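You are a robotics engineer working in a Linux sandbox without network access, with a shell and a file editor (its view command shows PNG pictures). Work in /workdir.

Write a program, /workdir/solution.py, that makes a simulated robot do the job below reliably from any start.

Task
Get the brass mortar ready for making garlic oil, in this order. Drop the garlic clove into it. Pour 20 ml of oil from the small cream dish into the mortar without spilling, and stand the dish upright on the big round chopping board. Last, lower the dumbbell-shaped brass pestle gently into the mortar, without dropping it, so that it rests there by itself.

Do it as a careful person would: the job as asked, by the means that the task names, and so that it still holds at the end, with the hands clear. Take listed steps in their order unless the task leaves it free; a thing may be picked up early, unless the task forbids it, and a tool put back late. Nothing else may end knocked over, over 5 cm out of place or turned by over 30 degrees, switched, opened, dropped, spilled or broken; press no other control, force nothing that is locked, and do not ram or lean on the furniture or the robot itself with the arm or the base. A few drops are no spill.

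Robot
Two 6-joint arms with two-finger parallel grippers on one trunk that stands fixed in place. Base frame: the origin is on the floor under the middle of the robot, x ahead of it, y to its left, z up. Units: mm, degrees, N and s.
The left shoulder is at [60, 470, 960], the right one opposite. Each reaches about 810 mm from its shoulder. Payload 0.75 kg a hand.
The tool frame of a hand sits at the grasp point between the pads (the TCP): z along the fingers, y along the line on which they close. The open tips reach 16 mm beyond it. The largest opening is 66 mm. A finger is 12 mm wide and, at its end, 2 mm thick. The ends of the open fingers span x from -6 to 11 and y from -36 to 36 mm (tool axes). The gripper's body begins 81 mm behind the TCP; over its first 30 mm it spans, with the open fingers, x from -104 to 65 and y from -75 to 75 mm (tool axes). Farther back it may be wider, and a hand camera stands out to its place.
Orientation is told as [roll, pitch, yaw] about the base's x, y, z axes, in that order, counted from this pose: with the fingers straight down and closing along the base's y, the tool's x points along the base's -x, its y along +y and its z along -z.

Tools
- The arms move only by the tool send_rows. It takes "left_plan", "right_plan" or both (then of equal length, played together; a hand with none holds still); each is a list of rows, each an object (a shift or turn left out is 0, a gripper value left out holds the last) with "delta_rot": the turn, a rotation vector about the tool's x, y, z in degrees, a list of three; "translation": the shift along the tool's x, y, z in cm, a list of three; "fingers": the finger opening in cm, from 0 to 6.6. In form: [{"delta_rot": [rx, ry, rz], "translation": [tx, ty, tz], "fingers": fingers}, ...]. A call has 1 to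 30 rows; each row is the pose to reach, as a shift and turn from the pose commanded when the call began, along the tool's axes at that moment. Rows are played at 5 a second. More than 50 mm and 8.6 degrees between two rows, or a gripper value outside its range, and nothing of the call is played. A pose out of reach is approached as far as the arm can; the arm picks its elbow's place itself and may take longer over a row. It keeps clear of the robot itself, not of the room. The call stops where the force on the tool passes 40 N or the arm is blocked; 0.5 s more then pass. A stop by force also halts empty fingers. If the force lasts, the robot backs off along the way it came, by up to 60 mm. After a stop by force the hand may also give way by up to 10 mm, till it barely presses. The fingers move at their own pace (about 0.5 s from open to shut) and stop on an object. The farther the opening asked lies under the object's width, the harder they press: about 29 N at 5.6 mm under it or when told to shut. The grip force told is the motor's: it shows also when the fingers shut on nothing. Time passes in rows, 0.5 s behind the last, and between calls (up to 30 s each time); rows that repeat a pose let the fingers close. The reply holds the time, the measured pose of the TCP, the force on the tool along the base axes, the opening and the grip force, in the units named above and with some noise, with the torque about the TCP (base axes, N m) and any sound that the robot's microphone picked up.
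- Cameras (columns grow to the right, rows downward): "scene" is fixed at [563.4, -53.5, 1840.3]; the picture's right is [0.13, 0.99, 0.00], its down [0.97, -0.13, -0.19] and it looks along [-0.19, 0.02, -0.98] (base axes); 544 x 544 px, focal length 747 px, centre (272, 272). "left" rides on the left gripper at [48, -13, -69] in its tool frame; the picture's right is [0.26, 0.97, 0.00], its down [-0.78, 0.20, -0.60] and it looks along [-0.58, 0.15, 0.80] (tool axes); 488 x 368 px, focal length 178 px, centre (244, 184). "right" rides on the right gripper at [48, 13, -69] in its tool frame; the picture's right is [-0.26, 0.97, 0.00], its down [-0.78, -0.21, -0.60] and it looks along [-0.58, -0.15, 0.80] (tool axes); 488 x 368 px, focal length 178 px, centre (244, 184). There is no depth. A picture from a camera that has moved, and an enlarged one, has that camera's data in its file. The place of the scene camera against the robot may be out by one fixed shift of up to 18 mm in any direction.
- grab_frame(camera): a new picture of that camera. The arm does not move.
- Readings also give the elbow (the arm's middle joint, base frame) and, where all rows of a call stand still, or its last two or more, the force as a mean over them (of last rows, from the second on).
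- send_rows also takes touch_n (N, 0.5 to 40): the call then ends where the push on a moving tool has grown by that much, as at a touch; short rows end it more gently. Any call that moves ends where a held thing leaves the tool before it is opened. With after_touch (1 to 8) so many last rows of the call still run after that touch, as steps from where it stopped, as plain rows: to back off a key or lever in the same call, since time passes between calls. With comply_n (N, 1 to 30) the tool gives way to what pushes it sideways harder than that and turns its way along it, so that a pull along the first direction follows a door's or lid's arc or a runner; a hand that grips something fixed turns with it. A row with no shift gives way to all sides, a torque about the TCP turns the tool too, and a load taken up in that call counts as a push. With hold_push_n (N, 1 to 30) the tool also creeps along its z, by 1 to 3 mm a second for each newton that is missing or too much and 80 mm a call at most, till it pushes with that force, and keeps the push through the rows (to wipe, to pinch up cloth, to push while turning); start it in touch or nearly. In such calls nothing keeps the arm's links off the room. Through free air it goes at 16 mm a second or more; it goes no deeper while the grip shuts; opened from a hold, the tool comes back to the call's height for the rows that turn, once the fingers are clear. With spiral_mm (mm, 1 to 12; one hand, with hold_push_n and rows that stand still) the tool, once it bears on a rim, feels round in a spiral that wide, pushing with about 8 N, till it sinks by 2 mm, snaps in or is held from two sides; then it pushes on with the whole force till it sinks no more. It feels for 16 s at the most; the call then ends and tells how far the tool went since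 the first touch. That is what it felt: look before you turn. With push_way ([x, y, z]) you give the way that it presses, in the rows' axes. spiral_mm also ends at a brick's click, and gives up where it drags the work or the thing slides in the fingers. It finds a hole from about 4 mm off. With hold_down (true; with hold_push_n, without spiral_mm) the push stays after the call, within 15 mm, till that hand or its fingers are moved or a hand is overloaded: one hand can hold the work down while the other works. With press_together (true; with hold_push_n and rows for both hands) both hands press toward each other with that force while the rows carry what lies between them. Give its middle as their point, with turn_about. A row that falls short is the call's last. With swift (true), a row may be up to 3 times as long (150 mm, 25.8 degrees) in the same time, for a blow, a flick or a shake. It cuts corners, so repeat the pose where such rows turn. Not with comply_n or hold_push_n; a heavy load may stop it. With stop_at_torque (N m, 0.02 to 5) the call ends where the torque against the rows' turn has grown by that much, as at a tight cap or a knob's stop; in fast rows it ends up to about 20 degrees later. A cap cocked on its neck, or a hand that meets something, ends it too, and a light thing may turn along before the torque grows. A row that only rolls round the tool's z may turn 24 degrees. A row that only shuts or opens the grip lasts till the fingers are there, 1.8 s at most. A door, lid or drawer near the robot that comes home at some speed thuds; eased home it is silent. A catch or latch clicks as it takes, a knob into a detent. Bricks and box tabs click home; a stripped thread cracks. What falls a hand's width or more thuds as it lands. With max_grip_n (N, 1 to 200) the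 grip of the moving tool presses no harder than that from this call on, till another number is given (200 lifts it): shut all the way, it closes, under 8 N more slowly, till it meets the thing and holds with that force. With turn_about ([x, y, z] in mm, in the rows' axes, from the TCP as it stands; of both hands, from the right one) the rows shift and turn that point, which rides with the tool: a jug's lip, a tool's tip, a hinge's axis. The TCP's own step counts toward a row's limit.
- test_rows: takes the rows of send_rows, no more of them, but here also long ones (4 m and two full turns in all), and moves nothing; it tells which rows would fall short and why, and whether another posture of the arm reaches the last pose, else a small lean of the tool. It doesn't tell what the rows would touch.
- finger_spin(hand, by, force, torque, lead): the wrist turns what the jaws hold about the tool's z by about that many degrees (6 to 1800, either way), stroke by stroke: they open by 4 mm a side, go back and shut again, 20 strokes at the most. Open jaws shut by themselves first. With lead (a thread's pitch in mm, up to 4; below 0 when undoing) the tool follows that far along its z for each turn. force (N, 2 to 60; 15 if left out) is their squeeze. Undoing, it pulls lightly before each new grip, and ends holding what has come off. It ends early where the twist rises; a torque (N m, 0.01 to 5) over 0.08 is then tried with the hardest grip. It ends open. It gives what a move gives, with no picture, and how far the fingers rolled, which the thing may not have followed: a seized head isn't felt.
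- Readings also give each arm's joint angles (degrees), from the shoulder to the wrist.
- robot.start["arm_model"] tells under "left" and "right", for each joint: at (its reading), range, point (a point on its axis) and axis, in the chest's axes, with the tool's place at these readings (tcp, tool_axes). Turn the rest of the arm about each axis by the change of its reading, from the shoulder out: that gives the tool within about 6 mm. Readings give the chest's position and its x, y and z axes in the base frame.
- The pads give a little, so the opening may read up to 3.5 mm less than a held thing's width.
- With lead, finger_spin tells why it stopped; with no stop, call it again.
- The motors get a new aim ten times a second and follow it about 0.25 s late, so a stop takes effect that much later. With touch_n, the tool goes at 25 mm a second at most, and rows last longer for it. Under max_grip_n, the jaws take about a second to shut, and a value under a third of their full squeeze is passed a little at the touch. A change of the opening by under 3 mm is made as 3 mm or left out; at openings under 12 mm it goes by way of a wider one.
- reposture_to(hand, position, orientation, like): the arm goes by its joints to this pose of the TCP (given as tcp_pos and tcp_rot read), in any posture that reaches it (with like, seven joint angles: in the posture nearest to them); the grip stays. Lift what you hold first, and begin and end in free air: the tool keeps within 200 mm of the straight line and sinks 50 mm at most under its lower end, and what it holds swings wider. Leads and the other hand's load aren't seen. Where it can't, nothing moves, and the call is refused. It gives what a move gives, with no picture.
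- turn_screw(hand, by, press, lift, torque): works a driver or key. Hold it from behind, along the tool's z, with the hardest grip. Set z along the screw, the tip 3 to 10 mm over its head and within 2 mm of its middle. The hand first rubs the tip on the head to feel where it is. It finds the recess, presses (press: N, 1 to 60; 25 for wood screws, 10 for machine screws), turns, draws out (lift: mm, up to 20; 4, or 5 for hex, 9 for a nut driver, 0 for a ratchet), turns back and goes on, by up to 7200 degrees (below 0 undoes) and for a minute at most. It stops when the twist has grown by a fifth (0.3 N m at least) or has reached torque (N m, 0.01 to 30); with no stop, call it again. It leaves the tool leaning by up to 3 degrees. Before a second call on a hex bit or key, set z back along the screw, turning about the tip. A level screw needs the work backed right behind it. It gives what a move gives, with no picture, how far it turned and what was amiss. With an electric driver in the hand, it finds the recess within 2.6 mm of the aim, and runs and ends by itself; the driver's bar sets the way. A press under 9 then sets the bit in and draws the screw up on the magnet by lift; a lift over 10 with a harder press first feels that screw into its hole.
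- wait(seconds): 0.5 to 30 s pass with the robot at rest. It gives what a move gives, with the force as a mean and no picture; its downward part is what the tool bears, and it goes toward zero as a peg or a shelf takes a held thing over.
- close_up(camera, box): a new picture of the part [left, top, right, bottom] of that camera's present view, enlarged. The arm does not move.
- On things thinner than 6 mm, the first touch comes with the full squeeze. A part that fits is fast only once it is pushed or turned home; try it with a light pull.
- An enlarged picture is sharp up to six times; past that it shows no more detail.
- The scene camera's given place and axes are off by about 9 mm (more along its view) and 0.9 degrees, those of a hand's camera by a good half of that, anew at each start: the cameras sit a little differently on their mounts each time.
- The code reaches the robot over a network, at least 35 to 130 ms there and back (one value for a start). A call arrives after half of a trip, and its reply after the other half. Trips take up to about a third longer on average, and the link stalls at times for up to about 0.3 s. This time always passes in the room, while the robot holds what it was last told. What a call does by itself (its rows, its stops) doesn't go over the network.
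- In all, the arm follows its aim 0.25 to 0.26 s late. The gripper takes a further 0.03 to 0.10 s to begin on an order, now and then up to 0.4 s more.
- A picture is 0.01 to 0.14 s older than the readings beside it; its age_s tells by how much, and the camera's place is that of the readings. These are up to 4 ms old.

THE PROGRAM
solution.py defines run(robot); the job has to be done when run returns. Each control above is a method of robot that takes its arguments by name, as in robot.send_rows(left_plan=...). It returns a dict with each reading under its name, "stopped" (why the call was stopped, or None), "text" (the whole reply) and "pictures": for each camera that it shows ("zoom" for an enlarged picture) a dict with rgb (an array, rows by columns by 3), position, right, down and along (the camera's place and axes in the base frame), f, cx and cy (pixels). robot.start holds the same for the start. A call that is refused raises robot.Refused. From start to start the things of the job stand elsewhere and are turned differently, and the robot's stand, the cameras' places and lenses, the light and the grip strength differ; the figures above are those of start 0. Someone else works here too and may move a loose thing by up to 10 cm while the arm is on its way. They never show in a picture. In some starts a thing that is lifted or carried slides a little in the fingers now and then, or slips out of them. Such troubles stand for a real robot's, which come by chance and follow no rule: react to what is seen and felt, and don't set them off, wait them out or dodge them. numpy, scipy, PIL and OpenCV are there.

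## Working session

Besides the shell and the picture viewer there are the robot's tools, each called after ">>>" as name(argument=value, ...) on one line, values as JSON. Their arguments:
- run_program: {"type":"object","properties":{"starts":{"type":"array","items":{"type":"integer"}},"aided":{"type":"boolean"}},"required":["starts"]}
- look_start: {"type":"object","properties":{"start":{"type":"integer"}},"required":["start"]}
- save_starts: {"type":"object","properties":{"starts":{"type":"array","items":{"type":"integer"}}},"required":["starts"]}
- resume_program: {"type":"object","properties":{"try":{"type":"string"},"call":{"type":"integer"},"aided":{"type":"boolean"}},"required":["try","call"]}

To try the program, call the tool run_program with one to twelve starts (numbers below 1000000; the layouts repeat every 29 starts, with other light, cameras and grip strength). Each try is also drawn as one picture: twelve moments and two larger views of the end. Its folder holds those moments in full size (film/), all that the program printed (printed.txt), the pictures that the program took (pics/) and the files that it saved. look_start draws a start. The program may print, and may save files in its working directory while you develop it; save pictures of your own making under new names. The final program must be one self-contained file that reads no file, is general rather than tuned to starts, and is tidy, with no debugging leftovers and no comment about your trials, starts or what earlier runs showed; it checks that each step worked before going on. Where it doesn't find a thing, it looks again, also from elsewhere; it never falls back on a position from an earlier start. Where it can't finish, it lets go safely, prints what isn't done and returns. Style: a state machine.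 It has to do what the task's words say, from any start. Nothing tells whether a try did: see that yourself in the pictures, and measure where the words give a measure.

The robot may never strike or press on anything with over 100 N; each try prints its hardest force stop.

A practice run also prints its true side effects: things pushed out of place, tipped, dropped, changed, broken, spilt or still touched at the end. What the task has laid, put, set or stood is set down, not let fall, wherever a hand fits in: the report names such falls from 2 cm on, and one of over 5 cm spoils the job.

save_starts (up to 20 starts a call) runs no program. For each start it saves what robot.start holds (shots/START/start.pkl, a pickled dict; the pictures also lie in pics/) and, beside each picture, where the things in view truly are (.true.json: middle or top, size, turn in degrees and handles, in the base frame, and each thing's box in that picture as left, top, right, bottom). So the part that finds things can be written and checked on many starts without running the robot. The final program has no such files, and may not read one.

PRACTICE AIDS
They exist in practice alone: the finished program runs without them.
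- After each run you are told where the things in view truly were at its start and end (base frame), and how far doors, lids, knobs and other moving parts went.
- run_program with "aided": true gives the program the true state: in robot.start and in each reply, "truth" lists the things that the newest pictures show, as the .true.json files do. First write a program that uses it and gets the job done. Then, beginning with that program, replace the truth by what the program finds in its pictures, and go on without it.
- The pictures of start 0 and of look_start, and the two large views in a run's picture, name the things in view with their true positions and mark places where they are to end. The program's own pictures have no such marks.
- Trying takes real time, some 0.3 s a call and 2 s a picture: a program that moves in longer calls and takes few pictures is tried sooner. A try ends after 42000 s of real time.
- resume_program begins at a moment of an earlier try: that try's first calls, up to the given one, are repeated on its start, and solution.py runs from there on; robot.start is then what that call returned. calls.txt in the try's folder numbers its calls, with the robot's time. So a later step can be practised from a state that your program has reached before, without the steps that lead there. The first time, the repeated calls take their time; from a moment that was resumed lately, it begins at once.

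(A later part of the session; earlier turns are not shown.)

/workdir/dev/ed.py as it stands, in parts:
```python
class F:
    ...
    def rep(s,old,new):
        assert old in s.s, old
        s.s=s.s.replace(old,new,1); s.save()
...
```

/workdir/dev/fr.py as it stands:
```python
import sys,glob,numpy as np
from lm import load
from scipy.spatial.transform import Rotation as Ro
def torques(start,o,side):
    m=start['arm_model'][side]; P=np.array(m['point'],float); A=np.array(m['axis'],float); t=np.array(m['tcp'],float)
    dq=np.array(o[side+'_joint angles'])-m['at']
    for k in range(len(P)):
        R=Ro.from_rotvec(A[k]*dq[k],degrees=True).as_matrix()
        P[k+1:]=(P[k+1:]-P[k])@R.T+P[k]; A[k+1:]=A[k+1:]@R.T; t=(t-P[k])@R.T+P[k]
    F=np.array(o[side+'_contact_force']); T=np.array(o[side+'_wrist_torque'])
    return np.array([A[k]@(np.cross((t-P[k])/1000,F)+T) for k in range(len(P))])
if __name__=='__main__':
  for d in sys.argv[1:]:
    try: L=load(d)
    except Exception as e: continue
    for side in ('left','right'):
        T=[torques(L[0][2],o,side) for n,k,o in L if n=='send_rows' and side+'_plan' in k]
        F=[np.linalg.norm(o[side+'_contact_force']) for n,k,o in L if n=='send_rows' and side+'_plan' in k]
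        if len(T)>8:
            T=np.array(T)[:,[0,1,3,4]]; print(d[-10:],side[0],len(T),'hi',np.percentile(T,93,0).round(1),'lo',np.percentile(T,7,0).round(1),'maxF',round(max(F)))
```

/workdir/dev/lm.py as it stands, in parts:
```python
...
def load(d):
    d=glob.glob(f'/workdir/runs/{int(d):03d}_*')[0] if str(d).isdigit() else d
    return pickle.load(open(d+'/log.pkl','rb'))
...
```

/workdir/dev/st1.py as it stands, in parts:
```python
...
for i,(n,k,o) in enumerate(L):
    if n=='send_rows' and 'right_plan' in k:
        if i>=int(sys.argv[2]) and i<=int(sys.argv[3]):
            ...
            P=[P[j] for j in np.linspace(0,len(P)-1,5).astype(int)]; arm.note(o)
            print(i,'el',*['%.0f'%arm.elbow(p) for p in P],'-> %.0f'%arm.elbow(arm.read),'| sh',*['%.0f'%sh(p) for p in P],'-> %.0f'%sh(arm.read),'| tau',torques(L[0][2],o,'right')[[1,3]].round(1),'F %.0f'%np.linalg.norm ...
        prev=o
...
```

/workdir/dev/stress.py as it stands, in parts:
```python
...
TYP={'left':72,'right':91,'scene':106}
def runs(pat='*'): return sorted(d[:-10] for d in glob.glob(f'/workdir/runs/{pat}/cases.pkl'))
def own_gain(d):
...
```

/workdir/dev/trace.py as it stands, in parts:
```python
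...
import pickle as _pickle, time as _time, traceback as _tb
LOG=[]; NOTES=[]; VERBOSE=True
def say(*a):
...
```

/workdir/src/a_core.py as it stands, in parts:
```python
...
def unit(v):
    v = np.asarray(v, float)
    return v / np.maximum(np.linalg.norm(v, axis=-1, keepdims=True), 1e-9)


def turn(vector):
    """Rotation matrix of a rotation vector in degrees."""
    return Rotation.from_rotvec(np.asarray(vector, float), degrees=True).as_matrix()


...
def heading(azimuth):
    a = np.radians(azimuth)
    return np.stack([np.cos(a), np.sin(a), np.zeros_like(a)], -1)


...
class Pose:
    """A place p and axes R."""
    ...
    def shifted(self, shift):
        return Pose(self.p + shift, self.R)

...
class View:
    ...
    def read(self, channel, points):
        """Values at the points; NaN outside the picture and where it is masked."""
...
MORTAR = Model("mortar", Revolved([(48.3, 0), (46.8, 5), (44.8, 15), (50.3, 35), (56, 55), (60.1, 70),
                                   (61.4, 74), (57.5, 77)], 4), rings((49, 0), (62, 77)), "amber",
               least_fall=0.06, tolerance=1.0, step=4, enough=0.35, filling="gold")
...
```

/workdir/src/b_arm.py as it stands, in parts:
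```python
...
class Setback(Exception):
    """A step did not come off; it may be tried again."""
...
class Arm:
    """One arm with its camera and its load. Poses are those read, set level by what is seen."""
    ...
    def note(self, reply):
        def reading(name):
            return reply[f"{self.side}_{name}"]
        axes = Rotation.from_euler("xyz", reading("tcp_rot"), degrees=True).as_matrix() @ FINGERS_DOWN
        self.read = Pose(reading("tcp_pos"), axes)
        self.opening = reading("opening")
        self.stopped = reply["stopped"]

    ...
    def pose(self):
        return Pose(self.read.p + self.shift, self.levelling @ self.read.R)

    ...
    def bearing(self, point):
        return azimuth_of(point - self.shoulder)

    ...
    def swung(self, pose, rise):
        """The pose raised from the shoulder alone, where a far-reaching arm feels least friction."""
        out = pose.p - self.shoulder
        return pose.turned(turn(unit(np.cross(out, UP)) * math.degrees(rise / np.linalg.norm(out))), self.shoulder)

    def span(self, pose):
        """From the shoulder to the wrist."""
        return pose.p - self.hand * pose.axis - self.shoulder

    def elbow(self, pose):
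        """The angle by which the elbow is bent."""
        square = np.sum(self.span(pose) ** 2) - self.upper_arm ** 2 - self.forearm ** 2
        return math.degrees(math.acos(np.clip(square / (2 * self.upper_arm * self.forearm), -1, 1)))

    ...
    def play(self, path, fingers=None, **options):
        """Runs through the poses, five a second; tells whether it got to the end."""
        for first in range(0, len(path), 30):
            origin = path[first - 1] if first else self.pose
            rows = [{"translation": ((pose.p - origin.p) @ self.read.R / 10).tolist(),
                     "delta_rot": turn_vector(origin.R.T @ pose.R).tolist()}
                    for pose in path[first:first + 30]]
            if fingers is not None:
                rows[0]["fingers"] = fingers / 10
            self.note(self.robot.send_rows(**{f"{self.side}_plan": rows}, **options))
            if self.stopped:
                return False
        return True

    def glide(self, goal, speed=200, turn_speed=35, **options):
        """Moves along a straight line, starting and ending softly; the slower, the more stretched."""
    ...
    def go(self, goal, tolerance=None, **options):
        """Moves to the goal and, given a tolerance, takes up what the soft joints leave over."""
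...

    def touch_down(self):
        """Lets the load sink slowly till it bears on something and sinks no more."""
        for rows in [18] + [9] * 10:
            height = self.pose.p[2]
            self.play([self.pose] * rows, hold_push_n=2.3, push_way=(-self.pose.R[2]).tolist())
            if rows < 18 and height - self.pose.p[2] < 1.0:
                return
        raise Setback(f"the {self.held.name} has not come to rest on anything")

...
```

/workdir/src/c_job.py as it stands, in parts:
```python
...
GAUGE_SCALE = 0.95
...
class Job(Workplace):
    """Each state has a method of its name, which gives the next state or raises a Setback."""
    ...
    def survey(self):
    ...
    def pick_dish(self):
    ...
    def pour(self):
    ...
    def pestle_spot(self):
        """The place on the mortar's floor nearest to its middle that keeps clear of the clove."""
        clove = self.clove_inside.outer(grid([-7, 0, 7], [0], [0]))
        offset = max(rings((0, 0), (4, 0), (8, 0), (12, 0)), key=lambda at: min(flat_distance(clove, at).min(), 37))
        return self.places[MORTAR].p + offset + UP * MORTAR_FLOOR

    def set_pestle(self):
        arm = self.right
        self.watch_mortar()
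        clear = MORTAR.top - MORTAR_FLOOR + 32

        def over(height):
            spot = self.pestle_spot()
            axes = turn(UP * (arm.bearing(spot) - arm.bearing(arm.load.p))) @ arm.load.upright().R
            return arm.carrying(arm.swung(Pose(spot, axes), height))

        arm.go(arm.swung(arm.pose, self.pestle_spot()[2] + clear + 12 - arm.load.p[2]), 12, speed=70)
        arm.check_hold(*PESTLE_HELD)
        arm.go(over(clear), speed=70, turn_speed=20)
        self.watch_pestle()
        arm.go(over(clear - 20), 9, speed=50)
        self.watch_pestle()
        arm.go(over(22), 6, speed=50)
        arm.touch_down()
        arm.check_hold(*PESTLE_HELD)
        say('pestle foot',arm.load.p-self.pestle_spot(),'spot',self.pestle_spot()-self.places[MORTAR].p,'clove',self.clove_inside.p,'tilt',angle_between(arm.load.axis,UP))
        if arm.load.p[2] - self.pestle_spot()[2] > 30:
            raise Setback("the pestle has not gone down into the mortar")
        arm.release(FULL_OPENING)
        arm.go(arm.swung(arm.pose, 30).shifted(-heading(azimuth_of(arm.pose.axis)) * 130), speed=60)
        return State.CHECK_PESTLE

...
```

```bash
cd /workdir/dev; cat > st2.py <<'EOF'
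from stress import *
from lm import load
from fr import torques
L=load('/workdir/runs/'+sys.argv[1])
class R: start=L[0][2]
arm=Arm(R,'right')
def sh(p):
    s=arm.span(p); return math.degrees(math.asin(s[2]/np.linalg.norm(s)))+arm.elbow(p)/2
cmd=arm.read
for i,(n,k,o) in enumerate(L):
    if n=='send_rows' and 'right_plan' in k:
        r=k['right_plan'][-1]; cmd=cmd@Pose(np.array(r['translation'])*10,turn(r['delta_rot']))
        arm.note(o)
        reset='commanded pose is now' in o['text']
        if i>=int(sys.argv[2]) and i<=int(sys.argv[3]):
            print(i,'lag sh %.1f el %.1f'%(sh(cmd)-sh(arm.read),arm.elbow(arm.read)-arm.elbow(cmd)),'el %.0f'%arm.elbow(arm.read),'tau',torques(L[0][2],o,'right')[[1,3]].round(1),'F %.0f'%np.linalg.norm(o['right_contact_force']),(cmd.p-arm.read.p).round(1),'RESET' if reset else '',{a:b for a,b in k.items() if 'plan' not in a})
        if reset or 'hold_push_n' in k: cmd=arm.read
if len(sys.argv)>4: print(L[int(sys.argv[4])][2]['text'])
EOF
python3 st2.py 018_start6 40 195 163
```

```text
42 lag sh -0.6 el -0.4 el 87 tau [-3.2 -3. ] F 8 [ 0.7 -2.2 -7.5]  {}
46 lag sh -0.6 el 0.3 el 85 tau [1.3 4.9] F 15 [ 3.2 -1.4 -2.9]  {}
48 lag sh -0.5 el 0.1 el 82 tau [0.5 4.4] F 15 [ 2.6  1.  -2.8]  {}
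50 lag sh -0.4 el 0.1 el 80 tau [0.6 4.9] F 17 [ 1.9  1.4 -2.2]  {}
52 lag sh -0.3 el -0.0 el 80 tau [-0.1  2.5] F 10 [ 0.5  0.  -2.3]  {'max_grip_n': 200}
54 lag sh 2.2 el 0.0 el 77 tau [5.  3.2] F 10 [ 3.8  1.1 22.1]  {}
55 lag sh 2.2 el 0.1 el 77 tau [5.4 3.3] F 10 [ 3.8 -0.2 22.5]  {}
57 lag sh -0.4 el 0.4 el 52 tau [2.8 7. ] F 25 [ 1.   2.1 -0.6]  {}
58 lag sh -0.3 el 0.5 el 32 tau [4.3 7.9] F 32 [-0.5  2.  -0.9]  {}
62 lag sh -0.4 el 0.6 el 24 tau [5.2 8. ] F 35 [ 1.5  0.1 -0.8]  {}
70 lag sh 0.3 el -0.8 el 20 tau [0.1 1.6] F 10 [ 0.1  1.3 -0.9]  {}
72 lag sh 2.3 el -1.4 el 31 tau [-1.6 -5.9] F 31 [-1.  -0.4 18.9]  {}
73 lag sh 2.8 el -0.8 el 34 tau [ 1.8 -2.7] F 22 [-1.7 -1.  27.3]  {}
75 lag sh 1.1 el -0.4 el 23 tau [5. 6.] F 22 [ 0.5 -1.8 10.3]  {}
76 lag sh 2.6 el -0.9 el 24 tau [-0.6 -4.8] F 28 [-2.1 -3.1 23.1]  {}
77 lag sh 3.1 el -1.2 el 24 tau [3.7 0.5] F 12 [-1.6 -2.8 27.7]  {}
85 lag sh 0.2 el -0.4 el 25 tau [0.4 1.8] F 9 [-0.6  1.4 -0. ]  {}
87 lag sh -0.0 el -1.0 el 33 tau [-3.4 -2.4] F 6 [-0.7 -0.1 -5.4]  {}
88 lag sh 0.2 el -1.3 el 35 tau [-3.5 -3.3] F 10 [-0.6 -0.8 -4.3]  {}
90 lag sh 0.3 el -1.0 el 26 tau [4.7 7.9] F 35 [ 1.6 -1.5 -1.5]  {}
91 lag sh 2.9 el -1.1 el 25 tau [5.5 3.7] F 10 [-0.6 -2.4 25.2]  {}
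92 lag sh 3.0 el -1.2 el 25 tau [-0.4 -4.6] F 29 [-1.8 -3.2 25.6]  {}
100 lag sh -0.0 el -0.9 el 27 tau [-3.2 -2.3] F 6 [-0.5  0.9 -5.3]  {}
102 lag sh 0.0 el -1.4 el 34 tau [-2.4 -1.3] F 4 [-1.  -0.2 -6.8]  {}
103 lag sh 0.4 el -1.0 el 36 tau [-2.7 -2.8] F 8 [-1.2 -0.5 -0.8]  {}
105 lag sh 0.2 el -0.5 el 27 tau [4.  7.5] F 34 [ 1.8 -2.  -0.5]  {}
106 lag sh 2.3 el -0.9 el 25 tau [2.5 0.2] F 9 [-0.8 -2.8 20.3]  {}
107 lag sh 2.9 el -0.9 el 25 tau [ 0.7 -3.4] F 25 [-2.  -2.3 26.2]  {}
115 lag sh 0.5 el -1.2 el 27 tau [-1.7 -1.2] F 4 [-0.6  0.3 -0.2]  {}
117 lag sh 0.2 el -1.1 el 36 tau [-2.9 -2.5] F 7 [-0.6 -0.4 -3.8]  {}
118 lag sh 0.3 el -1.3 el 37 tau [-0.7  0.6] F 6 [-1.1 -1.  -3.9]  {}
120 lag sh 0.1 el -0.6 el 29 tau [3.9 7.6] F 34 [ 2.  -1.2 -0.9]  {}
121 lag sh 2.2 el -0.6 el 26 tau [4.  2.5] F 7 [-0.1 -2.2 21.5]  {}
122 lag sh 2.9 el -0.7 el 26 tau [ 2.1 -1.5] F 18 [-1.3 -2.5 27.7]  {}
130 lag sh 2.4 el -0.8 el 49 tau [-0.9 -6.4] F 27 [-3.7 -1.5 19.2]  {}
131 lag sh -0.1 el -0.2 el 42 tau [3.2 7.4] F 29 [-0.4  1.5 -1.7]  {}
132 lag sh -0.4 el 0.6 el 27 tau [3.9 7.3] F 32 [ 2.6  0.4 -0.5]  {}
134 lag sh 0.6 el -1.3 el 35 tau [-2.5 -2.5] F 8 [ 0.4 -1.3  0.1]  {}
136 lag sh 0.5 el 2.7 el 39 tau [-5.1 -4.1] F 9 [-0.  -1.7 17.9]  {'hold_push_n': 2.3, 'push_way': [-0.1767026901412896, -0.5332191883543488, 0.8273170229528466]}
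137 lag sh -0.0 el 0.0 el 39 tau [-5.  -3.9] F 9 [0. 0. 0.]  {'hold_push_n': 2.3, 'push_way': [-0.17815091759538, -0.5502336799670315, 0.8157849888235639]}
139 lag sh -0.0 el 0.5 el 40 tau [-3.1 -2. ] F 5 [0.9 1.4 3.3]  {'max_grip_n': 200}
140 lag sh 2.9 el -0.0 el 42 tau [ 2.6 -1.1] F 15 [ 3.1  0.4 33.9]  {}
142 lag sh 0.8 el 0.3 el 92 tau [-0.2 -4.1] F 13 [-3.6 -1.9  5. ]  {}
145 lag sh -0.3 el 0.9 el 76 tau [0.5 4.7] F 16 [2.8 4.1 4.9]  {}
152 lag sh 0.1 el 0.3 el 79 tau [-1.   3.3] F 17 [2.5 0.1 4.3]  {}
156 lag sh 0.0 el 0.6 el 62 tau [-0.8  3.4] F 20 [1.6 1.5 5.1]  {}
158 lag sh 0.1 el 0.6 el 47 tau [-1.4  3.2] F 25 [1.  1.4 5.5]  {}
160 lag sh 0.3 el 0.2 el 46 tau [-0.   3.7] F 22 [ 2.1 -1.6  6.4]  {}
161 lag sh 0.6 el -0.4 el 46 tau [-1.2  2.2] F 18 [ 2.  -2.2  5.9]  {}
163 lag sh 0.6 el -0.3 el 46 tau [-1.8 -0.9] F 3 [ 1.  -1.6  6. ]  {'max_grip_n': 7}
164 lag sh 0.6 el -0.4 el 46 tau [-1.5 -0.7] F 3 [ 0.8 -1.5  6.2]  {'max_grip_n': 200}
167 lag sh 10.8 el 0.4 el 47 tau [0.7 2.4] F 12 [ -8.4  -7.7 136.7] RESET {}
170 lag sh 10.0 el 1.2 el 48 tau [0.4 2.1] F 11 [ -8.2  -5.3 130.5] RESET {}
173 lag sh 8.8 el 0.5 el 50 tau [0.2 0.1] F 1 [ -5.8  -5.  109.8] RESET {}
176 lag sh 2.6 el 0.6 el 52 tau [8.  2.2] F 20 [-1.4 -2.1 35.8]  {}
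177 lag sh 2.5 el 0.8 el 52 tau [6.5 0.7] F 22 [-3.4 -2.  35.1]  {}
178 lag sh 2.5 el 1.2 el 51 tau [8.3 4.7] F 13 [-4.8 -2.3 38.6]  {}
179 lag sh 1.8 el 1.1 el 50 tau [8. 6.] F 13 [-4.5 -0.4 29.6]  {}
180 lag sh -0.5 el 1.0 el 46 tau [1.8 5.7] F 27 [0.4 2.9 3. ]  {}
184 lag sh -0.6 el 1.1 el 37 tau [1.5 3.4] F 17 [-0.1  2.6  1.1]  {}
188 lag sh -0.1 el 0.1 el 37 tau [0.3 1.3] F 7 [-0.3  0.5  0.2]  {}
189 lag sh -0.3 el 4.7 el 41 tau [-2.8 -2.9] F 9 [ 1.6  0.6 20.1]  {'hold_push_n': 2.3, 'push_way': [0.896818502738909, 0.016308123258606942, 0.4420979735996577]}
190 lag sh -0.0 el 0.1 el 42 tau [-2.8 -2.4] F 6 [ 0.  -0.2  0. ]  {'hold_push_n': 2.3, 'push_way': [0.9014645532488162, 0.016860761571238694, 0.43252442006798836]}
191 lag sh 0.0 el 0.0 el 42 tau [-1.1 -0.2] F 4 [ 0.1 -0.1  0.2]  {'max_grip_n': 200}
192 lag sh 1.9 el 0.1 el 63 tau [ 2.9 -3.1] F 24 [ 1.5 -2.9 21.8]  {}
193 lag sh 1.7 el -0.3 el 81 tau [ 3.1 -2.5] F 20 [-0.3 -3.  15.9]  {}
194 lag sh 1.7 el -0.2 el 82 tau [ 2.8 -3. ] F 20 [-0.3 -3.  16.1]  {}
time: 224.3
left_tcp_pos: [427.6, 150.2, 995.6]
left_tcp_rot: [1.6, -49.5, -42.1]
left_contact_force: [-4.2, 3.2, 1.3]
left_mean force: [-4.27, 3.95, 1.22]
left_wrist_torque: [0.17, 0.12, 0.02]
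left_opening: 65.7
left_gripper_force: 0.1
left_joint angles: [41.4, 1.3, 0.0, 115.0, -4.3, 14.2, 3.7]
left_elbow: [110.0, 426.0, 1258.9]
right_tcp_pos: [656.3, -94.2, 963.1]
right_tcp_rot: [8.8, -59.7, 44.2]
right_contact_force: [-0.8, -0.7, 3.0]
right_mean force: [-7.08, -2.96, 2.13]
right_wrist_torque: [-0.18, 0.21, 0.29]
right_opening: 21.9
right_gripper_force: 6.8
right_joint angles: [25.4, 45.5, 0.0, 57.1, 52.6, 32.0, -58.4]
right_elbow: [290.9, -359.9, 1128.1]
right joints allow a turn about the tool's z of: [230.0, -110.0]
chest position: [0.1, -0.2, 960.0]
chest axes: [[1.0, 0.0, 0.0], [0.0, 1.0, 0.0], [0.0, 0.0, 1.0]]
```

```bash
cd /workdir/dev; cp -r ../src src_v4; cat > e40.py <<'EOF'
from ed import F
b=F('b')
b.rep('''    def touch_down(self):''','''    def lift(self, rise):
        """Swings the hand up in short steps, the elbow just pushing along."""
        height = self.pose.p[2] + rise
        for _ in range(8):
            step = min(height - self.pose.p[2], 45)
            if step < 10:
                return
            self.glide(self.swung(self.pose, step).shifted(unit(self.span(self.pose)) * step / 35), speed=60)
        raise Setback(f"the {self.side} hand does not rise")

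    def touch_down(self):''')
c=F('c')
c.rep('''        arm.go(arm.swung(arm.pose, self.pestle_spot()[2] + clear + 12 - arm.load.p[2]), 12, speed=70)
''','''        arm.lift(self.pestle_spot()[2] + clear + 12 - arm.load.p[2])
''')
EOF
python3 e40.py; cat ed.py; cat e2.py; cd ..; ./build.sh dev/trace.py; cat build.sh; sed -n 1,12p runs/018_start6/calls.txt; grep -n "" runs/018_start6/calls.txt | sed -n 160,168p
```

```text
class F:
    def __init__(s,n): s.p='/workdir/src/'+{'a':'a_core.py','b':'b_arm.py','c':'c_job.py'}[n]; s.s=open(s.p).read()
    def rep(s,old,new):
        assert old in s.s, old
        s.s=s.s.replace(old,new,1); s.save()
    def between(s,a,b,new):
        i=s.s.index(a); j=s.s.index(b,i+1) if b else len(s.s); s.s=s.s[:i]+new+s.s[j:]; s.save()
    def save(s): open(s.p,'w').write(s.s)

def run(robot):
    job=Job(robot); job.survey(); job.pick_dish(); arm=job.right
    def look(tag):
        for k in range(3):
            o=job.feel_dish(); say(tag,k,o and o.volume,'t',ROBOT.t); robot.wait(seconds=1)
        return o.volume
    v0=look('before')
    dish=(arm.pose@job.in_hand).upright()
    az=azimuth_of(dish.p-arm.pose.p); toward=heading(az+90); lip=dish.p+toward*LIP_RADIUS
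    def at(t): return dish.shifted(UP*15).turned(turn(np.cross(UP,toward)*t),lip+UP*15)@job.in_hand.inverse()
    arm.go(at(0),tolerance=4,speed=40)
    tilt=tilt_that_leaves(v0-20)+1.2 if ROBOT.truth['oil dish']['centre'][0]<500 else 65
    arm.glide(at(tilt-6),speed=40,turn_speed=10); arm.glide(at(tilt),speed=40,turn_speed=3); arm.glide(at(tilt),speed=40,turn_speed=3)
    robot.wait(seconds=4); say('reached',angle_between((arm.pose@job.in_hand).axis,UP),ROBOT.truth['oil dish'])
    arm.glide(at(0),speed=40,turn_speed=10)
    print('gauge before',v0)
    try: print('gauge after',look('after'))
    except Exception as e: print('no gauge',e)
#!/bin/bash
# usage: build.sh [extra dev files]   (no argument: final program)
cd /workdir
cat src/*.py "$@" > solution.py
python3 -c "import ast;ast.parse(open('solution.py').read())"
1 0.1 s grab_frame
2 0.5 s close_up
3 0.7 s grab_frame
4 1.3 s close_up
5 1.5 s grab_frame
6 2.6 s close_up
7 2.8 s grab_frame
8 3.7 s close_up
9 7.4 s send_rows
10 7.5 s close_up
11 7.7 s close_up
12 7.9 s grab_frame
160:160 219.0 s send_rows
161:161 219.9 s send_rows
162:162 220.0 s close_up
163:163 224.3 s send_rows
164:164 225.4 s send_rows
165:165 225.5 s grab_frame
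166:166 225.7 s close_up
167:167 228.0 s send_rows
168:168 228.2 s grab_frame
```

```bash
cd /workdir; cat > dev/spill.py <<'EOF'

def run(robot):
    job=Job(robot); job.survey(); job.pick_dish(); arm=job.right
    d=arm.taken_at.p; job.places[MORTAR]=Pose([*(d+heading(arm.bearing(d)+90)*25)[:2],job.places[MORTAR].p[2]+10])
    job.sight=lambda arm,model,reach=12: job.places[model]
    job.pour()
    print('gauge says poured %.1f (raw %.1f) left %.1f'%(job.oil_poured,job.oil_poured/GAUGE_SCALE,job.oil_left))
EOF
./build.sh dev/spill.py dev/trace.py
```

```text
(no output)
```

>>> run_program(starts=[1,3,5,1008,2,6013], aided=true)

```text
start 1: the program ran to its end; ended at 0 s after 1 calls; force stops 0; side effects: none; picture: runs/019_start1/film.png
truly, at the start (base frame, mm): garlic clove middle [483.0, 115.0, 874.0], turned -88.0 degrees; brass mortar middle [545.0, -5.0, 905.0], turned -90.0 degrees; oil dish middle [606.0, -257.0, 867.0], turned 73.0 degrees; chopping board middle [585.0, 85.0, 858.0], turned -90.0 degrees; pestle middle [655.0, -150.0, 934.0], turned -90.0 degrees; dish rag middle [479.0, -346.0, 868.0], its own corners [[519.0, -279.0, 854.0], [484.0, -366.0, 853.0], [414.0, -398.0, 826.0], [410.0, -254.0, 844.0]], 32% lying open
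truly, at the end (base frame, mm): garlic clove middle [483.0, 115.0, 874.0], turned -88.0 degrees; brass mortar middle [545.0, -5.0, 905.0], turned -90.0 degrees; oil dish middle [606.0, -257.0, 867.0], turned 73.0 degrees; chopping board middle [585.0, 85.0, 858.0], turned -90.0 degrees; pestle middle [655.0, -150.0, 934.0], turned -90.0 degrees; dish rag middle [479.0, -346.0, 868.0], its own corners [[519.0, -279.0, 854.0], [484.0, -366.0, 853.0], [414.0, -398.0, 826.0], [410.0, -254.0, 844.0]], 32% lying open
Traceback (most recent call last):
  File "solution.py", line 1437, in run
    try: _run(r)
         ~~~~^^^
  File "solution.py", line 1391, in run
    job=Job(robot); job.survey(); job.pick_dish(); arm=job.right
                    ~~~~~~~~~~^^
  File "solution.py", line 1072, in survey
    self.place(model, self.right)
    ~~~~~~~~~~^^^^^^^^^^^^^^^^^^^
  File "solution.py", line 868, in place
    return self.places.get(model) or self.search(model, arm)
                                     ~~~~~~~~~~~^^^^^^^^^^^^
  File "solution.py", line 859, in search
    pose = self.spot(camera, model, guess, reach)
  File "solution.py", line 839, in spot
    rough = [pose for merit, pose in matches(camera.view(), model, guess, reach, ground)[:3] if merit > 0.33]
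                                     ~~~~~~~^^^^^^^^^^^^^^^^^^^^^^^^^^^^^^^^^^^^^^^^^^^^
  File "solution.py", line 1420, in matches
    if NOTES[-1].startswith(key) and MATCHES[-1]['name']==model.name and m<=MATCHES[-1]['merit']: return r
       ~~~~~^^^^
IndexError: list index out of range

start 3: the program ran to its end; ended at 0 s after 1 calls; force stops 0; side effects: none; picture: runs/019_start3/film.png
truly, at the start (base frame, mm): garlic clove middle [483.0, 115.0, 874.0], turned -88.0 degrees; brass mortar middle [545.0, -5.0, 905.0], turned -90.0 degrees; oil dish middle [594.0, -273.0, 867.0], turned 174.0 degrees; chopping board middle [585.0, 85.0, 858.0], turned -90.0 degrees; pestle middle [655.0, -150.0, 934.0], turned -90.0 degrees; dish rag middle [479.0, -346.0, 868.0], its own corners [[519.0, -279.0, 854.0], [484.0, -366.0, 853.0], [414.0, -398.0, 826.0], [410.0, -254.0, 844.0]], 32% lying open
truly, at the end (base frame, mm): garlic clove middle [483.0, 115.0, 874.0], turned -88.0 degrees; brass mortar middle [545.0, -5.0, 905.0], turned -90.0 degrees; oil dish middle [594.0, -273.0, 867.0], turned 174.0 degrees; chopping board middle [585.0, 85.0, 858.0], turned -90.0 degrees; pestle middle [655.0, -150.0, 934.0], turned -90.0 degrees; dish rag middle [479.0, -346.0, 868.0], its own corners [[519.0, -279.0, 854.0], [484.0, -366.0, 853.0], [414.0, -398.0, 826.0], [410.0, -254.0, 844.0]], 32% lying open
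Traceback (most recent call last):
  File "solution.py", line 1437, in run
    try: _run(r)
         ~~~~^^^
  File "solution.py", line 1391, in run
    job=Job(robot); job.survey(); job.pick_dish(); arm=job.right
                    ~~~~~~~~~~^^
  File "solution.py", line 1072, in survey
    self.place(model, self.right)
    ~~~~~~~~~~^^^^^^^^^^^^^^^^^^^
  File "solution.py", line 868, in place
    return self.places.get(model) or self.search(model, arm)
                                     ~~~~~~~~~~~^^^^^^^^^^^^
  File "solution.py", line 859, in search
    pose = self.spot(camera, model, guess, reach)
  File "solution.py", line 839, in spot
    rough = [pose for merit, pose in matches(camera.view(), model, guess, reach, ground)[:3] if merit > 0.33]
                                     ~~~~~~~^^^^^^^^^^^^^^^^^^^^^^^^^^^^^^^^^^^^^^^^^^^^
  File "solution.py", line 1420, in matches
    if NOTES[-1].startswith(key) and MATCHES[-1]['name']==model.name and m<=MATCHES[-1]['merit']: return r
       ~~~~~^^^^
IndexError: list index out of range

start 5: the program ran to its end; ended at 0 s after 1 calls; force stops 0; side effects: none; picture: runs/019_start5/film.png
truly, at the start (base frame, mm): garlic clove middle [483.0, 115.0, 874.0], turned -88.0 degrees; brass mortar middle [545.0, -5.0, 905.0], turned -90.0 degrees; oil dish middle [622.0, -245.0, 867.0], turned 177.0 degrees; chopping board middle [585.0, 85.0, 858.0], turned -90.0 degrees; pestle middle [655.0, -150.0, 934.0], turned -90.0 degrees; dish rag middle [479.0, -346.0, 868.0], its own corners [[519.0, -279.0, 854.0], [484.0, -366.0, 853.0], [414.0, -398.0, 826.0], [410.0, -254.0, 844.0]], 32% lying open; chilli squeeze bottle middle [505.0, -448.0, 955.0], turned -90.0 degrees
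truly, at the end (base frame, mm): garlic clove middle [483.0, 115.0, 874.0], turned -88.0 degrees; brass mortar middle [545.0, -5.0, 905.0], turned -90.0 degrees; oil dish middle [622.0, -245.0, 867.0], turned 177.0 degrees; chopping board middle [585.0, 85.0, 858.0], turned -90.0 degrees; pestle middle [655.0, -150.0, 934.0], turned -90.0 degrees; dish rag middle [479.0, -346.0, 868.0], its own corners [[519.0, -279.0, 854.0], [484.0, -366.0, 853.0], [414.0, -398.0, 826.0], [410.0, -254.0, 844.0]], 32% lying open; chilli squeeze bottle middle [505.0, -448.0, 955.0], turned -90.0 degrees
Traceback (most recent call last):
  File "solution.py", line 1437, in run
    try: _run(r)
         ~~~~^^^
  File "solution.py", line 1391, in run
    job=Job(robot); job.survey(); job.pick_dish(); arm=job.right
                    ~~~~~~~~~~^^
  File "solution.py", line 1072, in survey
    self.place(model, self.right)
    ~~~~~~~~~~^^^^^^^^^^^^^^^^^^^
  File "solution.py", line 868, in place
    return self.places.get(model) or self.search(model, arm)
                                     ~~~~~~~~~~~^^^^^^^^^^^^
  File "solution.py", line 859, in search
    pose = self.spot(camera, model, guess, reach)
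  File "solution.py", line 839, in spot
    rough = [pose for merit, pose in matches(camera.view(), model, guess, reach, ground)[:3] if merit > 0.33]
                                     ~~~~~~~^^^^^^^^^^^^^^^^^^^^^^^^^^^^^^^^^^^^^^^^^^^^
  File "solution.py", line 1420, in matches
    if NOTES[-1].startswith(key) and MATCHES[-1]['name']==model.name and m<=MATCHES[-1]['merit']: return r
       ~~~~~^^^^
IndexError: list index out of range

start 1008: the program ran to its end; ended at 0 s after 1 calls; force stops 0; side effects: none; picture: runs/019_start1008/film.png
truly, at the start (base frame, mm): garlic clove middle [483.0, 65.0, 874.0], turned -88.0 degrees; brass mortar middle [545.0, -55.0, 905.0], turned -90.0 degrees; oil dish middle [518.0, -211.0, 867.0], turned -168.0 degrees; chopping board middle [585.0, 35.0, 858.0], turned -90.0 degrees; pestle middle [655.0, -200.0, 934.0], turned -90.0 degrees; dish rag middle [479.0, -396.0, 868.0], its own corners [[519.0, -329.0, 854.0], [484.0, -416.0, 853.0], [414.0, -448.0, 826.0], [410.0, -304.0, 844.0]], 32% lying open; chilli squeeze bottle middle [505.0, -498.0, 955.0], turned -90.0 degrees
truly, at the end (base frame, mm): garlic clove middle [483.0, 65.0, 874.0], turned -88.0 degrees; brass mortar middle [545.0, -55.0, 905.0], turned -90.0 degrees; oil dish middle [518.0, -211.0, 867.0], turned -168.0 degrees; chopping board middle [585.0, 35.0, 858.0], turned -90.0 degrees; pestle middle [655.0, -200.0, 934.0], turned -90.0 degrees; dish rag middle [479.0, -396.0, 868.0], its own corners [[519.0, -329.0, 854.0], [484.0, -416.0, 853.0], [414.0, -448.0, 826.0], [410.0, -304.0, 844.0]], 32% lying open; chilli squeeze bottle middle [505.0, -498.0, 955.0], turned -90.0 degrees
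Traceback (most recent call last):
  File "solution.py", line 1437, in run
    try: _run(r)
         ~~~~^^^
  File "solution.py", line 1391, in run
    job=Job(robot); job.survey(); job.pick_dish(); arm=job.right
                    ~~~~~~~~~~^^
  File "solution.py", line 1072, in survey
    self.place(model, self.right)
    ~~~~~~~~~~^^^^^^^^^^^^^^^^^^^
  File "solution.py", line 868, in place
    return self.places.get(model) or self.search(model, arm)
                                     ~~~~~~~~~~~^^^^^^^^^^^^
  File "solution.py", line 859, in search
    pose = self.spot(camera, model, guess, reach)
  File "solution.py", line 839, in spot
    rough = [pose for merit, pose in matches(camera.view(), model, guess, reach, ground)[:3] if merit > 0.33]
                                     ~~~~~~~^^^^^^^^^^^^^^^^^^^^^^^^^^^^^^^^^^^^^^^^^^^^
  File "solution.py", line 1420, in matches
    if NOTES[-1].startswith(key) and MATCHES[-1]['name']==model.name and m<=MATCHES[-1]['merit']: return r
       ~~~~~^^^^
IndexError: list index out of range

start 2: the program ran to its end; ended at 0 s after 1 calls; force stops 0; side effects: none; picture: runs/019_start2/film.png
truly, at the start (base frame, mm): garlic clove middle [483.0, 65.0, 874.0], turned -88.0 degrees; brass mortar middle [545.0, -55.0, 905.0], turned -90.0 degrees; oil dish middle [487.0, -228.0, 867.0], turned -161.0 degrees; chopping board middle [585.0, 35.0, 858.0], turned -90.0 degrees; pestle middle [655.0, -200.0, 934.0], turned -90.0 degrees; dish rag middle [479.0, -396.0, 868.0], its own corners [[519.0, -329.0, 854.0], [484.0, -416.0, 853.0], [414.0, -448.0, 826.0], [410.0, -304.0, 844.0]], 32% lying open; sink tap knob middle [723.0, 465.0, 1172.0], turned to 0.0 degrees (shut 0.0, open 120.0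); chilli squeeze bottle middle [505.0, -498.0, 955.0], turned -90.0 degrees
truly, at the end (base frame, mm): garlic clove middle [483.0, 65.0, 874.0], turned -88.0 degrees; brass mortar middle [545.0, -55.0, 905.0], turned -90.0 degrees; oil dish middle [487.0, -228.0, 867.0], turned -161.0 degrees; chopping board middle [585.0, 35.0, 858.0], turned -90.0 degrees; pestle middle [655.0, -200.0, 934.0], turned -90.0 degrees; dish rag middle [479.0, -396.0, 868.0], its own corners [[519.0, -329.0, 854.0], [484.0, -416.0, 853.0], [414.0, -448.0, 826.0], [410.0, -304.0, 844.0]], 32% lying open; sink tap knob middle [723.0, 465.0, 1172.0], turned to 0.0 degrees (shut 0.0, open 120.0); chilli squeeze bottle middle [505.0, -498.0, 955.0], turned -90.0 degrees
truly, parts that move: sink tap knob turns from 0 (shut) to 120 (open) degrees: 0 at the start, 0 to 0 on the way, 0 at the end
Traceback (most recent call last):
  File "solution.py", line 1437, in run
    try: _run(r)
         ~~~~^^^
  File "solution.py", line 1391, in run
    job=Job(robot); job.survey(); job.pick_dish(); arm=job.right
                    ~~~~~~~~~~^^
  File "solution.py", line 1072, in survey
    self.place(model, self.right)
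    ~~~~~~~~~~^^^^^^^^^^^^^^^^^^^
  File "solution.py", line 868, in place
    return self.places.get(model) or self.search(model, arm)
                                     ~~~~~~~~~~~^^^^^^^^^^^^
  File "solution.py", line 859, in search
    pose = self.spot(camera, model, guess, reach)
  File "solution.py", line 839, in spot
    rough = [pose for merit, pose in matches(camera.view(), model, guess, reach, ground)[:3] if merit > 0.33]
                                     ~~~~~~~^^^^^^^^^^^^^^^^^^^^^^^^^^^^^^^^^^^^^^^^^^^^
  File "solution.py", line 1420, in matches
    if NOTES[-1].startswith(key) and MATCHES[-1]['name']==model.name and m<=MATCHES[-1]['merit']: return r
       ~~~~~^^^^
IndexError: list index out of range

start 6013: the program ran to its end; ended at 0 s after 1 calls; force stops 0; side effects: none; picture: runs/019_start6013/film.png
truly, at the start (base frame, mm): garlic clove middle [483.0, 115.0, 874.0], turned -88.0 degrees; brass mortar middle [545.0, -5.0, 905.0], turned -90.0 degrees; oil dish middle [503.0, -169.0, 867.0], turned 5.0 degrees; chopping board middle [585.0, 85.0, 858.0], turned -90.0 degrees; pestle middle [655.0, -150.0, 934.0], turned -90.0 degrees; dish rag middle [479.0, -346.0, 868.0], its own corners [[519.0, -279.0, 854.0], [484.0, -366.0, 853.0], [414.0, -398.0, 826.0], [410.0, -254.0, 844.0]], 32% lying open
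truly, at the end (base frame, mm): garlic clove middle [483.0, 115.0, 874.0], turned -88.0 degrees; brass mortar middle [545.0, -5.0, 905.0], turned -90.0 degrees; oil dish middle [503.0, -169.0, 867.0], turned 5.0 degrees; chopping board middle [585.0, 85.0, 858.0], turned -90.0 degrees; pestle middle [655.0, -150.0, 934.0], turned -90.0 degrees; dish rag middle [479.0, -346.0, 868.0], its own corners [[519.0, -279.0, 854.0], [484.0, -366.0, 853.0], [414.0, -398.0, 826.0], [410.0, -254.0, 844.0]], 32% lying open
Traceback (most recent call last):
  File "solution.py", line 1437, in run
    try: _run(r)
         ~~~~^^^
  File "solution.py", line 1391, in run
    job=Job(robot); job.survey(); job.pick_dish(); arm=job.right
                    ~~~~~~~~~~^^
  File "solution.py", line 1072, in survey
    self.place(model, self.right)
    ~~~~~~~~~~^^^^^^^^^^^^^^^^^^^
  File "solution.py", line 868, in place
    return self.places.get(model) or self.search(model, arm)
                                     ~~~~~~~~~~~^^^^^^^^^^^^
  File "solution.py", line 859, in search
    pose = self.spot(camera, model, guess, reach)
  File "solution.py", line 839, in spot
    rough = [pose for merit, pose in matches(camera.view(), model, guess, reach, ground)[:3] if merit > 0.33]
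                                     ~~~~~~~^^^^^^^^^^^^^^^^^^^^^^^^^^^^^^^^^^^^^^^^^^^^
  File "solution.py", line 1420, in matches
    if NOTES[-1].startswith(key) and MATCHES[-1]['name']==model.name and m<=MATCHES[-1]['merit']: return r
       ~~~~~^^^^
IndexError: list index out of range
```

```bash
cd /workdir; sed -i "s/^LOG=\[\]; NOTES=\[\]/LOG=[]; NOTES=['== survey']/" dev/trace.py; ./build.sh dev/spill.py dev/trace.py
```

```text
(no output)
```

>>> run_program(starts=[1,3,5,1008,2,6013], aided=true)

```text
start 1: the program ran to its end; ended at 110 s after 80 calls; force stops 0; side effects: spilled 20 ml or g; oil dish is still touched; something was spilt; picture: runs/020_start1/film.png
truly, at the start (base frame, mm): garlic clove middle [483.0, 115.0, 874.0], turned -88.0 degrees; brass mortar middle [545.0, -5.0, 905.0], turned -90.0 degrees; oil dish middle [606.0, -257.0, 867.0], turned 73.0 degrees; chopping board middle [585.0, 85.0, 858.0], turned -90.0 degrees; pestle middle [655.0, -150.0, 934.0], turned -90.0 degrees; dish rag middle [479.0, -346.0, 868.0], its own corners [[519.0, -279.0, 854.0], [484.0, -366.0, 853.0], [414.0, -398.0, 826.0], [410.0, -254.0, 844.0]], 32% lying open
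truly, at the end (base frame, mm): garlic clove middle [483.0, 115.0, 874.0], turned -88.0 degrees; brass mortar middle [545.0, -5.0, 905.0], turned -90.0 degrees; oil dish middle [613.0, -269.0, 1023.0], turned 97.0 degrees; chopping board middle [585.0, 85.0, 858.0], turned -90.0 degrees; pestle middle [655.0, -150.0, 934.0], turned -90.0 degrees; water jug middle [695.0, -422.0, 1015.0], turned -90.0 degrees; dish rag middle [479.0, -346.0, 868.0], its own corners [[519.0, -279.0, 854.0], [484.0, -366.0, 853.0], [414.0, -398.0, 826.0], [410.0, -254.0, 844.0]], 32% lying open; chilli squeeze bottle middle [505.0, -448.0, 955.0], turned -90.0 degrees; cabinet drawer middle [549.0, 133.0, 688.0], slid to 0.0 (shut 0.0, open 260.0); sink scraper middle [628.0, 396.0, 859.0], turned -88.0 degrees; carrier bag middle [846.0, 30.0, 1236.0], turned -90.0 degrees; carrier bag middle [856.0, 103.0, 1229.0], turned -77.0 degrees
truly, parts that move: cabinet drawer slides from 0 (shut) to 260 (open) mm: 0 at the start, 0 to 0 on the way, 0 at the end; tall cabinet door turns from 0 (shut) to 88 (open) degrees: 0 at the start, 0 to 0 on the way, 0 at the end
gauge says poured 20.0 (raw 21.0) left 33.2

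start 3: the program ran to its end; ended at 101 s after 80 calls; force stops 0; side effects: spilled 19 ml or g; oil dish is still touched; something was spilt; picture: runs/020_start3/film.png
truly, at the start (base frame, mm): garlic clove middle [483.0, 115.0, 874.0], turned -88.0 degrees; brass mortar middle [545.0, -5.0, 905.0], turned -90.0 degrees; oil dish middle [594.0, -273.0, 867.0], turned 174.0 degrees; chopping board middle [585.0, 85.0, 858.0], turned -90.0 degrees; pestle middle [655.0, -150.0, 934.0], turned -90.0 degrees; dish rag middle [479.0, -346.0, 868.0], its own corners [[519.0, -279.0, 854.0], [484.0, -366.0, 853.0], [414.0, -398.0, 826.0], [410.0, -254.0, 844.0]], 32% lying open
truly, at the end (base frame, mm): garlic clove middle [483.0, 115.0, 874.0], turned -88.0 degrees; brass mortar middle [545.0, -5.0, 905.0], turned -90.0 degrees; oil dish middle [600.0, -288.0, 1028.0], turned -161.0 degrees; chopping board middle [585.0, 85.0, 858.0], turned -90.0 degrees; pestle middle [655.0, -150.0, 934.0], turned -90.0 degrees; chilli squeeze bottle middle [505.0, -448.0, 955.0], turned -90.0 degrees; water jug middle [695.0, -422.0, 1015.0], turned -90.0 degrees; dish rag middle [479.0, -346.0, 868.0], its own corners [[519.0, -279.0, 854.0], [484.0, -366.0, 853.0], [414.0, -398.0, 826.0], [410.0, -254.0, 844.0]], 32% lying open; cabinet drawer middle [549.0, 133.0, 688.0], slid to 0.0 (shut 0.0, open 260.0); sink scraper middle [628.0, 396.0, 859.0], turned -88.0 degrees
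truly, parts that move: cabinet drawer slides from 0 (shut) to 260 (open) mm: 0 at the start, 0 to 0 on the way, 0 at the end; tall cabinet door turns from 0 (shut) to 88 (open) degrees: 0 at the start, 0 to 0 on the way, 0 at the end
gauge says poured 19.0 (raw 20.0) left 34.1

start 5: the program ran to its end; ended at 107 s after 82 calls; force stops 0; side effects: spilled 19 ml or g; oil dish is still touched; something was spilt; picture: runs/020_start5/film.png
truly, at the start (base frame, mm): garlic clove middle [483.0, 115.0, 874.0], turned -88.0 degrees; brass mortar middle [545.0, -5.0, 905.0], turned -90.0 degrees; oil dish middle [622.0, -245.0, 867.0], turned 177.0 degrees; chopping board middle [585.0, 85.0, 858.0], turned -90.0 degrees; pestle middle [655.0, -150.0, 934.0], turned -90.0 degrees; dish rag middle [479.0, -346.0, 868.0], its own corners [[519.0, -279.0, 854.0], [484.0, -366.0, 853.0], [414.0, -398.0, 826.0], [410.0, -254.0, 844.0]], 32% lying open; chilli squeeze bottle middle [505.0, -448.0, 955.0], turned -90.0 degrees
truly, at the end (base frame, mm): garlic clove middle [483.0, 115.0, 874.0], turned -88.0 degrees; brass mortar middle [545.0, -5.0, 905.0], turned -90.0 degrees; oil dish middle [627.0, -254.0, 1018.0], turned -156.0 degrees; chopping board middle [585.0, 85.0, 858.0], turned -90.0 degrees; pestle middle [655.0, -150.0, 934.0], turned -90.0 degrees; water jug middle [695.0, -422.0, 1015.0], turned -90.0 degrees; dish rag middle [479.0, -346.0, 868.0], its own corners [[519.0, -279.0, 854.0], [484.0, -366.0, 853.0], [414.0, -398.0, 826.0], [410.0, -254.0, 844.0]], 32% lying open; chilli squeeze bottle middle [505.0, -448.0, 955.0], turned -90.0 degrees; cabinet drawer middle [549.0, 133.0, 688.0], slid to 0.0 (shut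 0.0, open 260.0); sink scraper middle [628.0, 396.0, 859.0], turned -88.0 degrees; carrier bag middle [846.0, 30.0, 1236.0], turned -90.0 degrees
truly, parts that move: cabinet drawer slides from 0 (shut) to 260 (open) mm: 0 at the start, 0 to 0 on the way, 0 at the end; tall cabinet door turns from 0 (shut) to 88 (open) degrees: 0 at the start, 0 to 0 on the way, 0 at the end
gauge says poured 19.4 (raw 20.4) left 33.6

start 1008: the program ran to its end; ended at 90 s after 71 calls; force stops 0; side effects: spilled 18 ml or g; oil dish is still touched; something was spilt; picture: runs/020_start1008/film.png
truly, at the start (base frame, mm): garlic clove middle [483.0, 65.0, 874.0], turned -88.0 degrees; brass mortar middle [545.0, -55.0, 905.0], turned -90.0 degrees; oil dish middle [518.0, -211.0, 867.0], turned -168.0 degrees; chopping board middle [585.0, 35.0, 858.0], turned -90.0 degrees; pestle middle [655.0, -200.0, 934.0], turned -90.0 degrees; dish rag middle [479.0, -396.0, 868.0], its own corners [[519.0, -329.0, 854.0], [484.0, -416.0, 853.0], [414.0, -448.0, 826.0], [410.0, -304.0, 844.0]], 32% lying open; chilli squeeze bottle middle [505.0, -498.0, 955.0], turned -90.0 degrees
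truly, at the end (base frame, mm): garlic clove middle [483.0, 65.0, 874.0], turned -88.0 degrees; brass mortar middle [545.0, -55.0, 905.0], turned -90.0 degrees; oil dish middle [527.0, -219.0, 1010.0], turned -157.0 degrees; chopping board middle [585.0, 35.0, 858.0], turned -90.0 degrees; pestle middle [655.0, -200.0, 934.0], turned -90.0 degrees; dish rag middle [479.0, -396.0, 868.0], its own corners [[519.0, -329.0, 854.0], [484.0, -416.0, 853.0], [414.0, -448.0, 826.0], [410.0, -304.0, 844.0]], 32% lying open; chilli squeeze bottle middle [505.0, -498.0, 955.0], turned -90.0 degrees; water jug middle [695.0, -472.0, 1015.0], turned -90.0 degrees; cabinet drawer middle [549.0, 83.0, 688.0], slid to 0.0 (shut 0.0, open 260.0); sink scraper middle [628.0, 346.0, 859.0], turned -88.0 degrees; carrier bag middle [846.0, -20.0, 1236.0], turned -90.0 degrees
truly, parts that move: cabinet drawer slides from 0 (shut) to 260 (open) mm: 0 at the start, 0 to 0 on the way, 0 at the end; tall cabinet door turns from 0 (shut) to 88 (open) degrees: 0 at the start, 0 to 0 on the way, 0 at the end
gauge says poured 18.9 (raw 19.9) left 34.8

start 2: the program ran to its end; ended at 95 s after 76 calls; force stops 0; side effects: spilled 21 ml or g; oil dish is still touched; something was spilt; picture: runs/020_start2/film.png
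truly, at the start (base frame, mm): garlic clove middle [483.0, 65.0, 874.0], turned -88.0 degrees; brass mortar middle [545.0, -55.0, 905.0], turned -90.0 degrees; oil dish middle [487.0, -228.0, 867.0], turned -161.0 degrees; chopping board middle [585.0, 35.0, 858.0], turned -90.0 degrees; pestle middle [655.0, -200.0, 934.0], turned -90.0 degrees; dish rag middle [479.0, -396.0, 868.0], its own corners [[519.0, -329.0, 854.0], [484.0, -416.0, 853.0], [414.0, -448.0, 826.0], [410.0, -304.0, 844.0]], 32% lying open; sink tap knob middle [723.0, 465.0, 1172.0], turned to 0.0 degrees (shut 0.0, open 120.0); chilli squeeze bottle middle [505.0, -498.0, 955.0], turned -90.0 degrees
truly, at the end (base frame, mm): garlic clove middle [483.0, 65.0, 874.0], turned -88.0 degrees; brass mortar middle [545.0, -55.0, 905.0], turned -90.0 degrees; oil dish middle [497.0, -237.0, 1018.0], turned -155.0 degrees; chopping board middle [585.0, 35.0, 858.0], turned -90.0 degrees; pestle middle [655.0, -200.0, 934.0], turned -90.0 degrees; dish rag middle [479.0, -396.0, 868.0], its own corners [[519.0, -329.0, 854.0], [484.0, -416.0, 853.0], [414.0, -448.0, 826.0], [410.0, -304.0, 844.0]], 32% lying open; chilli squeeze bottle middle [505.0, -498.0, 955.0], turned -90.0 degrees; water jug middle [695.0, -472.0, 1015.0], turned -90.0 degrees; cabinet drawer middle [549.0, 83.0, 688.0], slid to 0.0 (shut 0.0, open 260.0); sink scraper middle [628.0, 346.0, 859.0], turned -88.0 degrees
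truly, parts that move: sink tap knob turns from 0 (shut) to 120 (open) degrees: 0 at the start, 0 to 0 on the way, 0 at the end; cabinet drawer slides from 0 (shut) to 260 (open) mm: 0 at the start, 0 to 0 on the way, 0 at the end; tall cabinet door turns from 0 (shut) to 88 (open) degrees: 0 at the start, 0 to 0 on the way, 0 at the end
gauge says poured 19.8 (raw 20.8) left 25.0

start 6013: the program ran to its end; ended at 89 s after 68 calls; force stops 0; side effects: spilled 21 ml or g; oil dish is still touched; something was spilt; picture: runs/020_start6013/film.png
truly, at the start (base frame, mm): garlic clove middle [483.0, 115.0, 874.0], turned -88.0 degrees; brass mortar middle [545.0, -5.0, 905.0], turned -90.0 degrees; oil dish middle [503.0, -169.0, 867.0], turned 5.0 degrees; chopping board middle [585.0, 85.0, 858.0], turned -90.0 degrees; pestle middle [655.0, -150.0, 934.0], turned -90.0 degrees; dish rag middle [479.0, -346.0, 868.0], its own corners [[519.0, -279.0, 854.0], [484.0, -366.0, 853.0], [414.0, -398.0, 826.0], [410.0, -254.0, 844.0]], 32% lying open
truly, at the end (base frame, mm): garlic clove middle [483.0, 115.0, 874.0], turned -88.0 degrees; brass mortar middle [545.0, -5.0, 905.0], turned -90.0 degrees; oil dish middle [511.0, -180.0, 1017.0], turned 20.0 degrees; chopping board middle [585.0, 85.0, 858.0], turned -90.0 degrees; pestle middle [655.0, -150.0, 934.0], turned -90.0 degrees; dish rag middle [479.0, -346.0, 868.0], its own corners [[519.0, -279.0, 854.0], [484.0, -366.0, 853.0], [414.0, -398.0, 826.0], [410.0, -254.0, 844.0]], 32% lying open; chilli squeeze bottle middle [505.0, -448.0, 955.0], turned -90.0 degrees; water jug middle [695.0, -422.0, 1015.0], turned -90.0 degrees; cabinet drawer middle [549.0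, 133.0, 688.0], slid to 0.0 (shut 0.0, open 260.0); sink scraper middle [628.0, 396.0, 859.0], turned -88.0 degrees
truly, parts that move: cabinet drawer slides from 0 (shut) to 260 (open) mm: 0 at the start, 0 to 0 on the way, 0 at the end; tall cabinet door turns from 0 (shut) to 88 (open) degrees: 0 at the start, 0 to 0 on the way, 0 at the end
gauge says poured 20.3 (raw 21.4) left 32.3
```

```bash
cd /workdir; ./build.sh dev/trace.py
```

```text
(no output)
```

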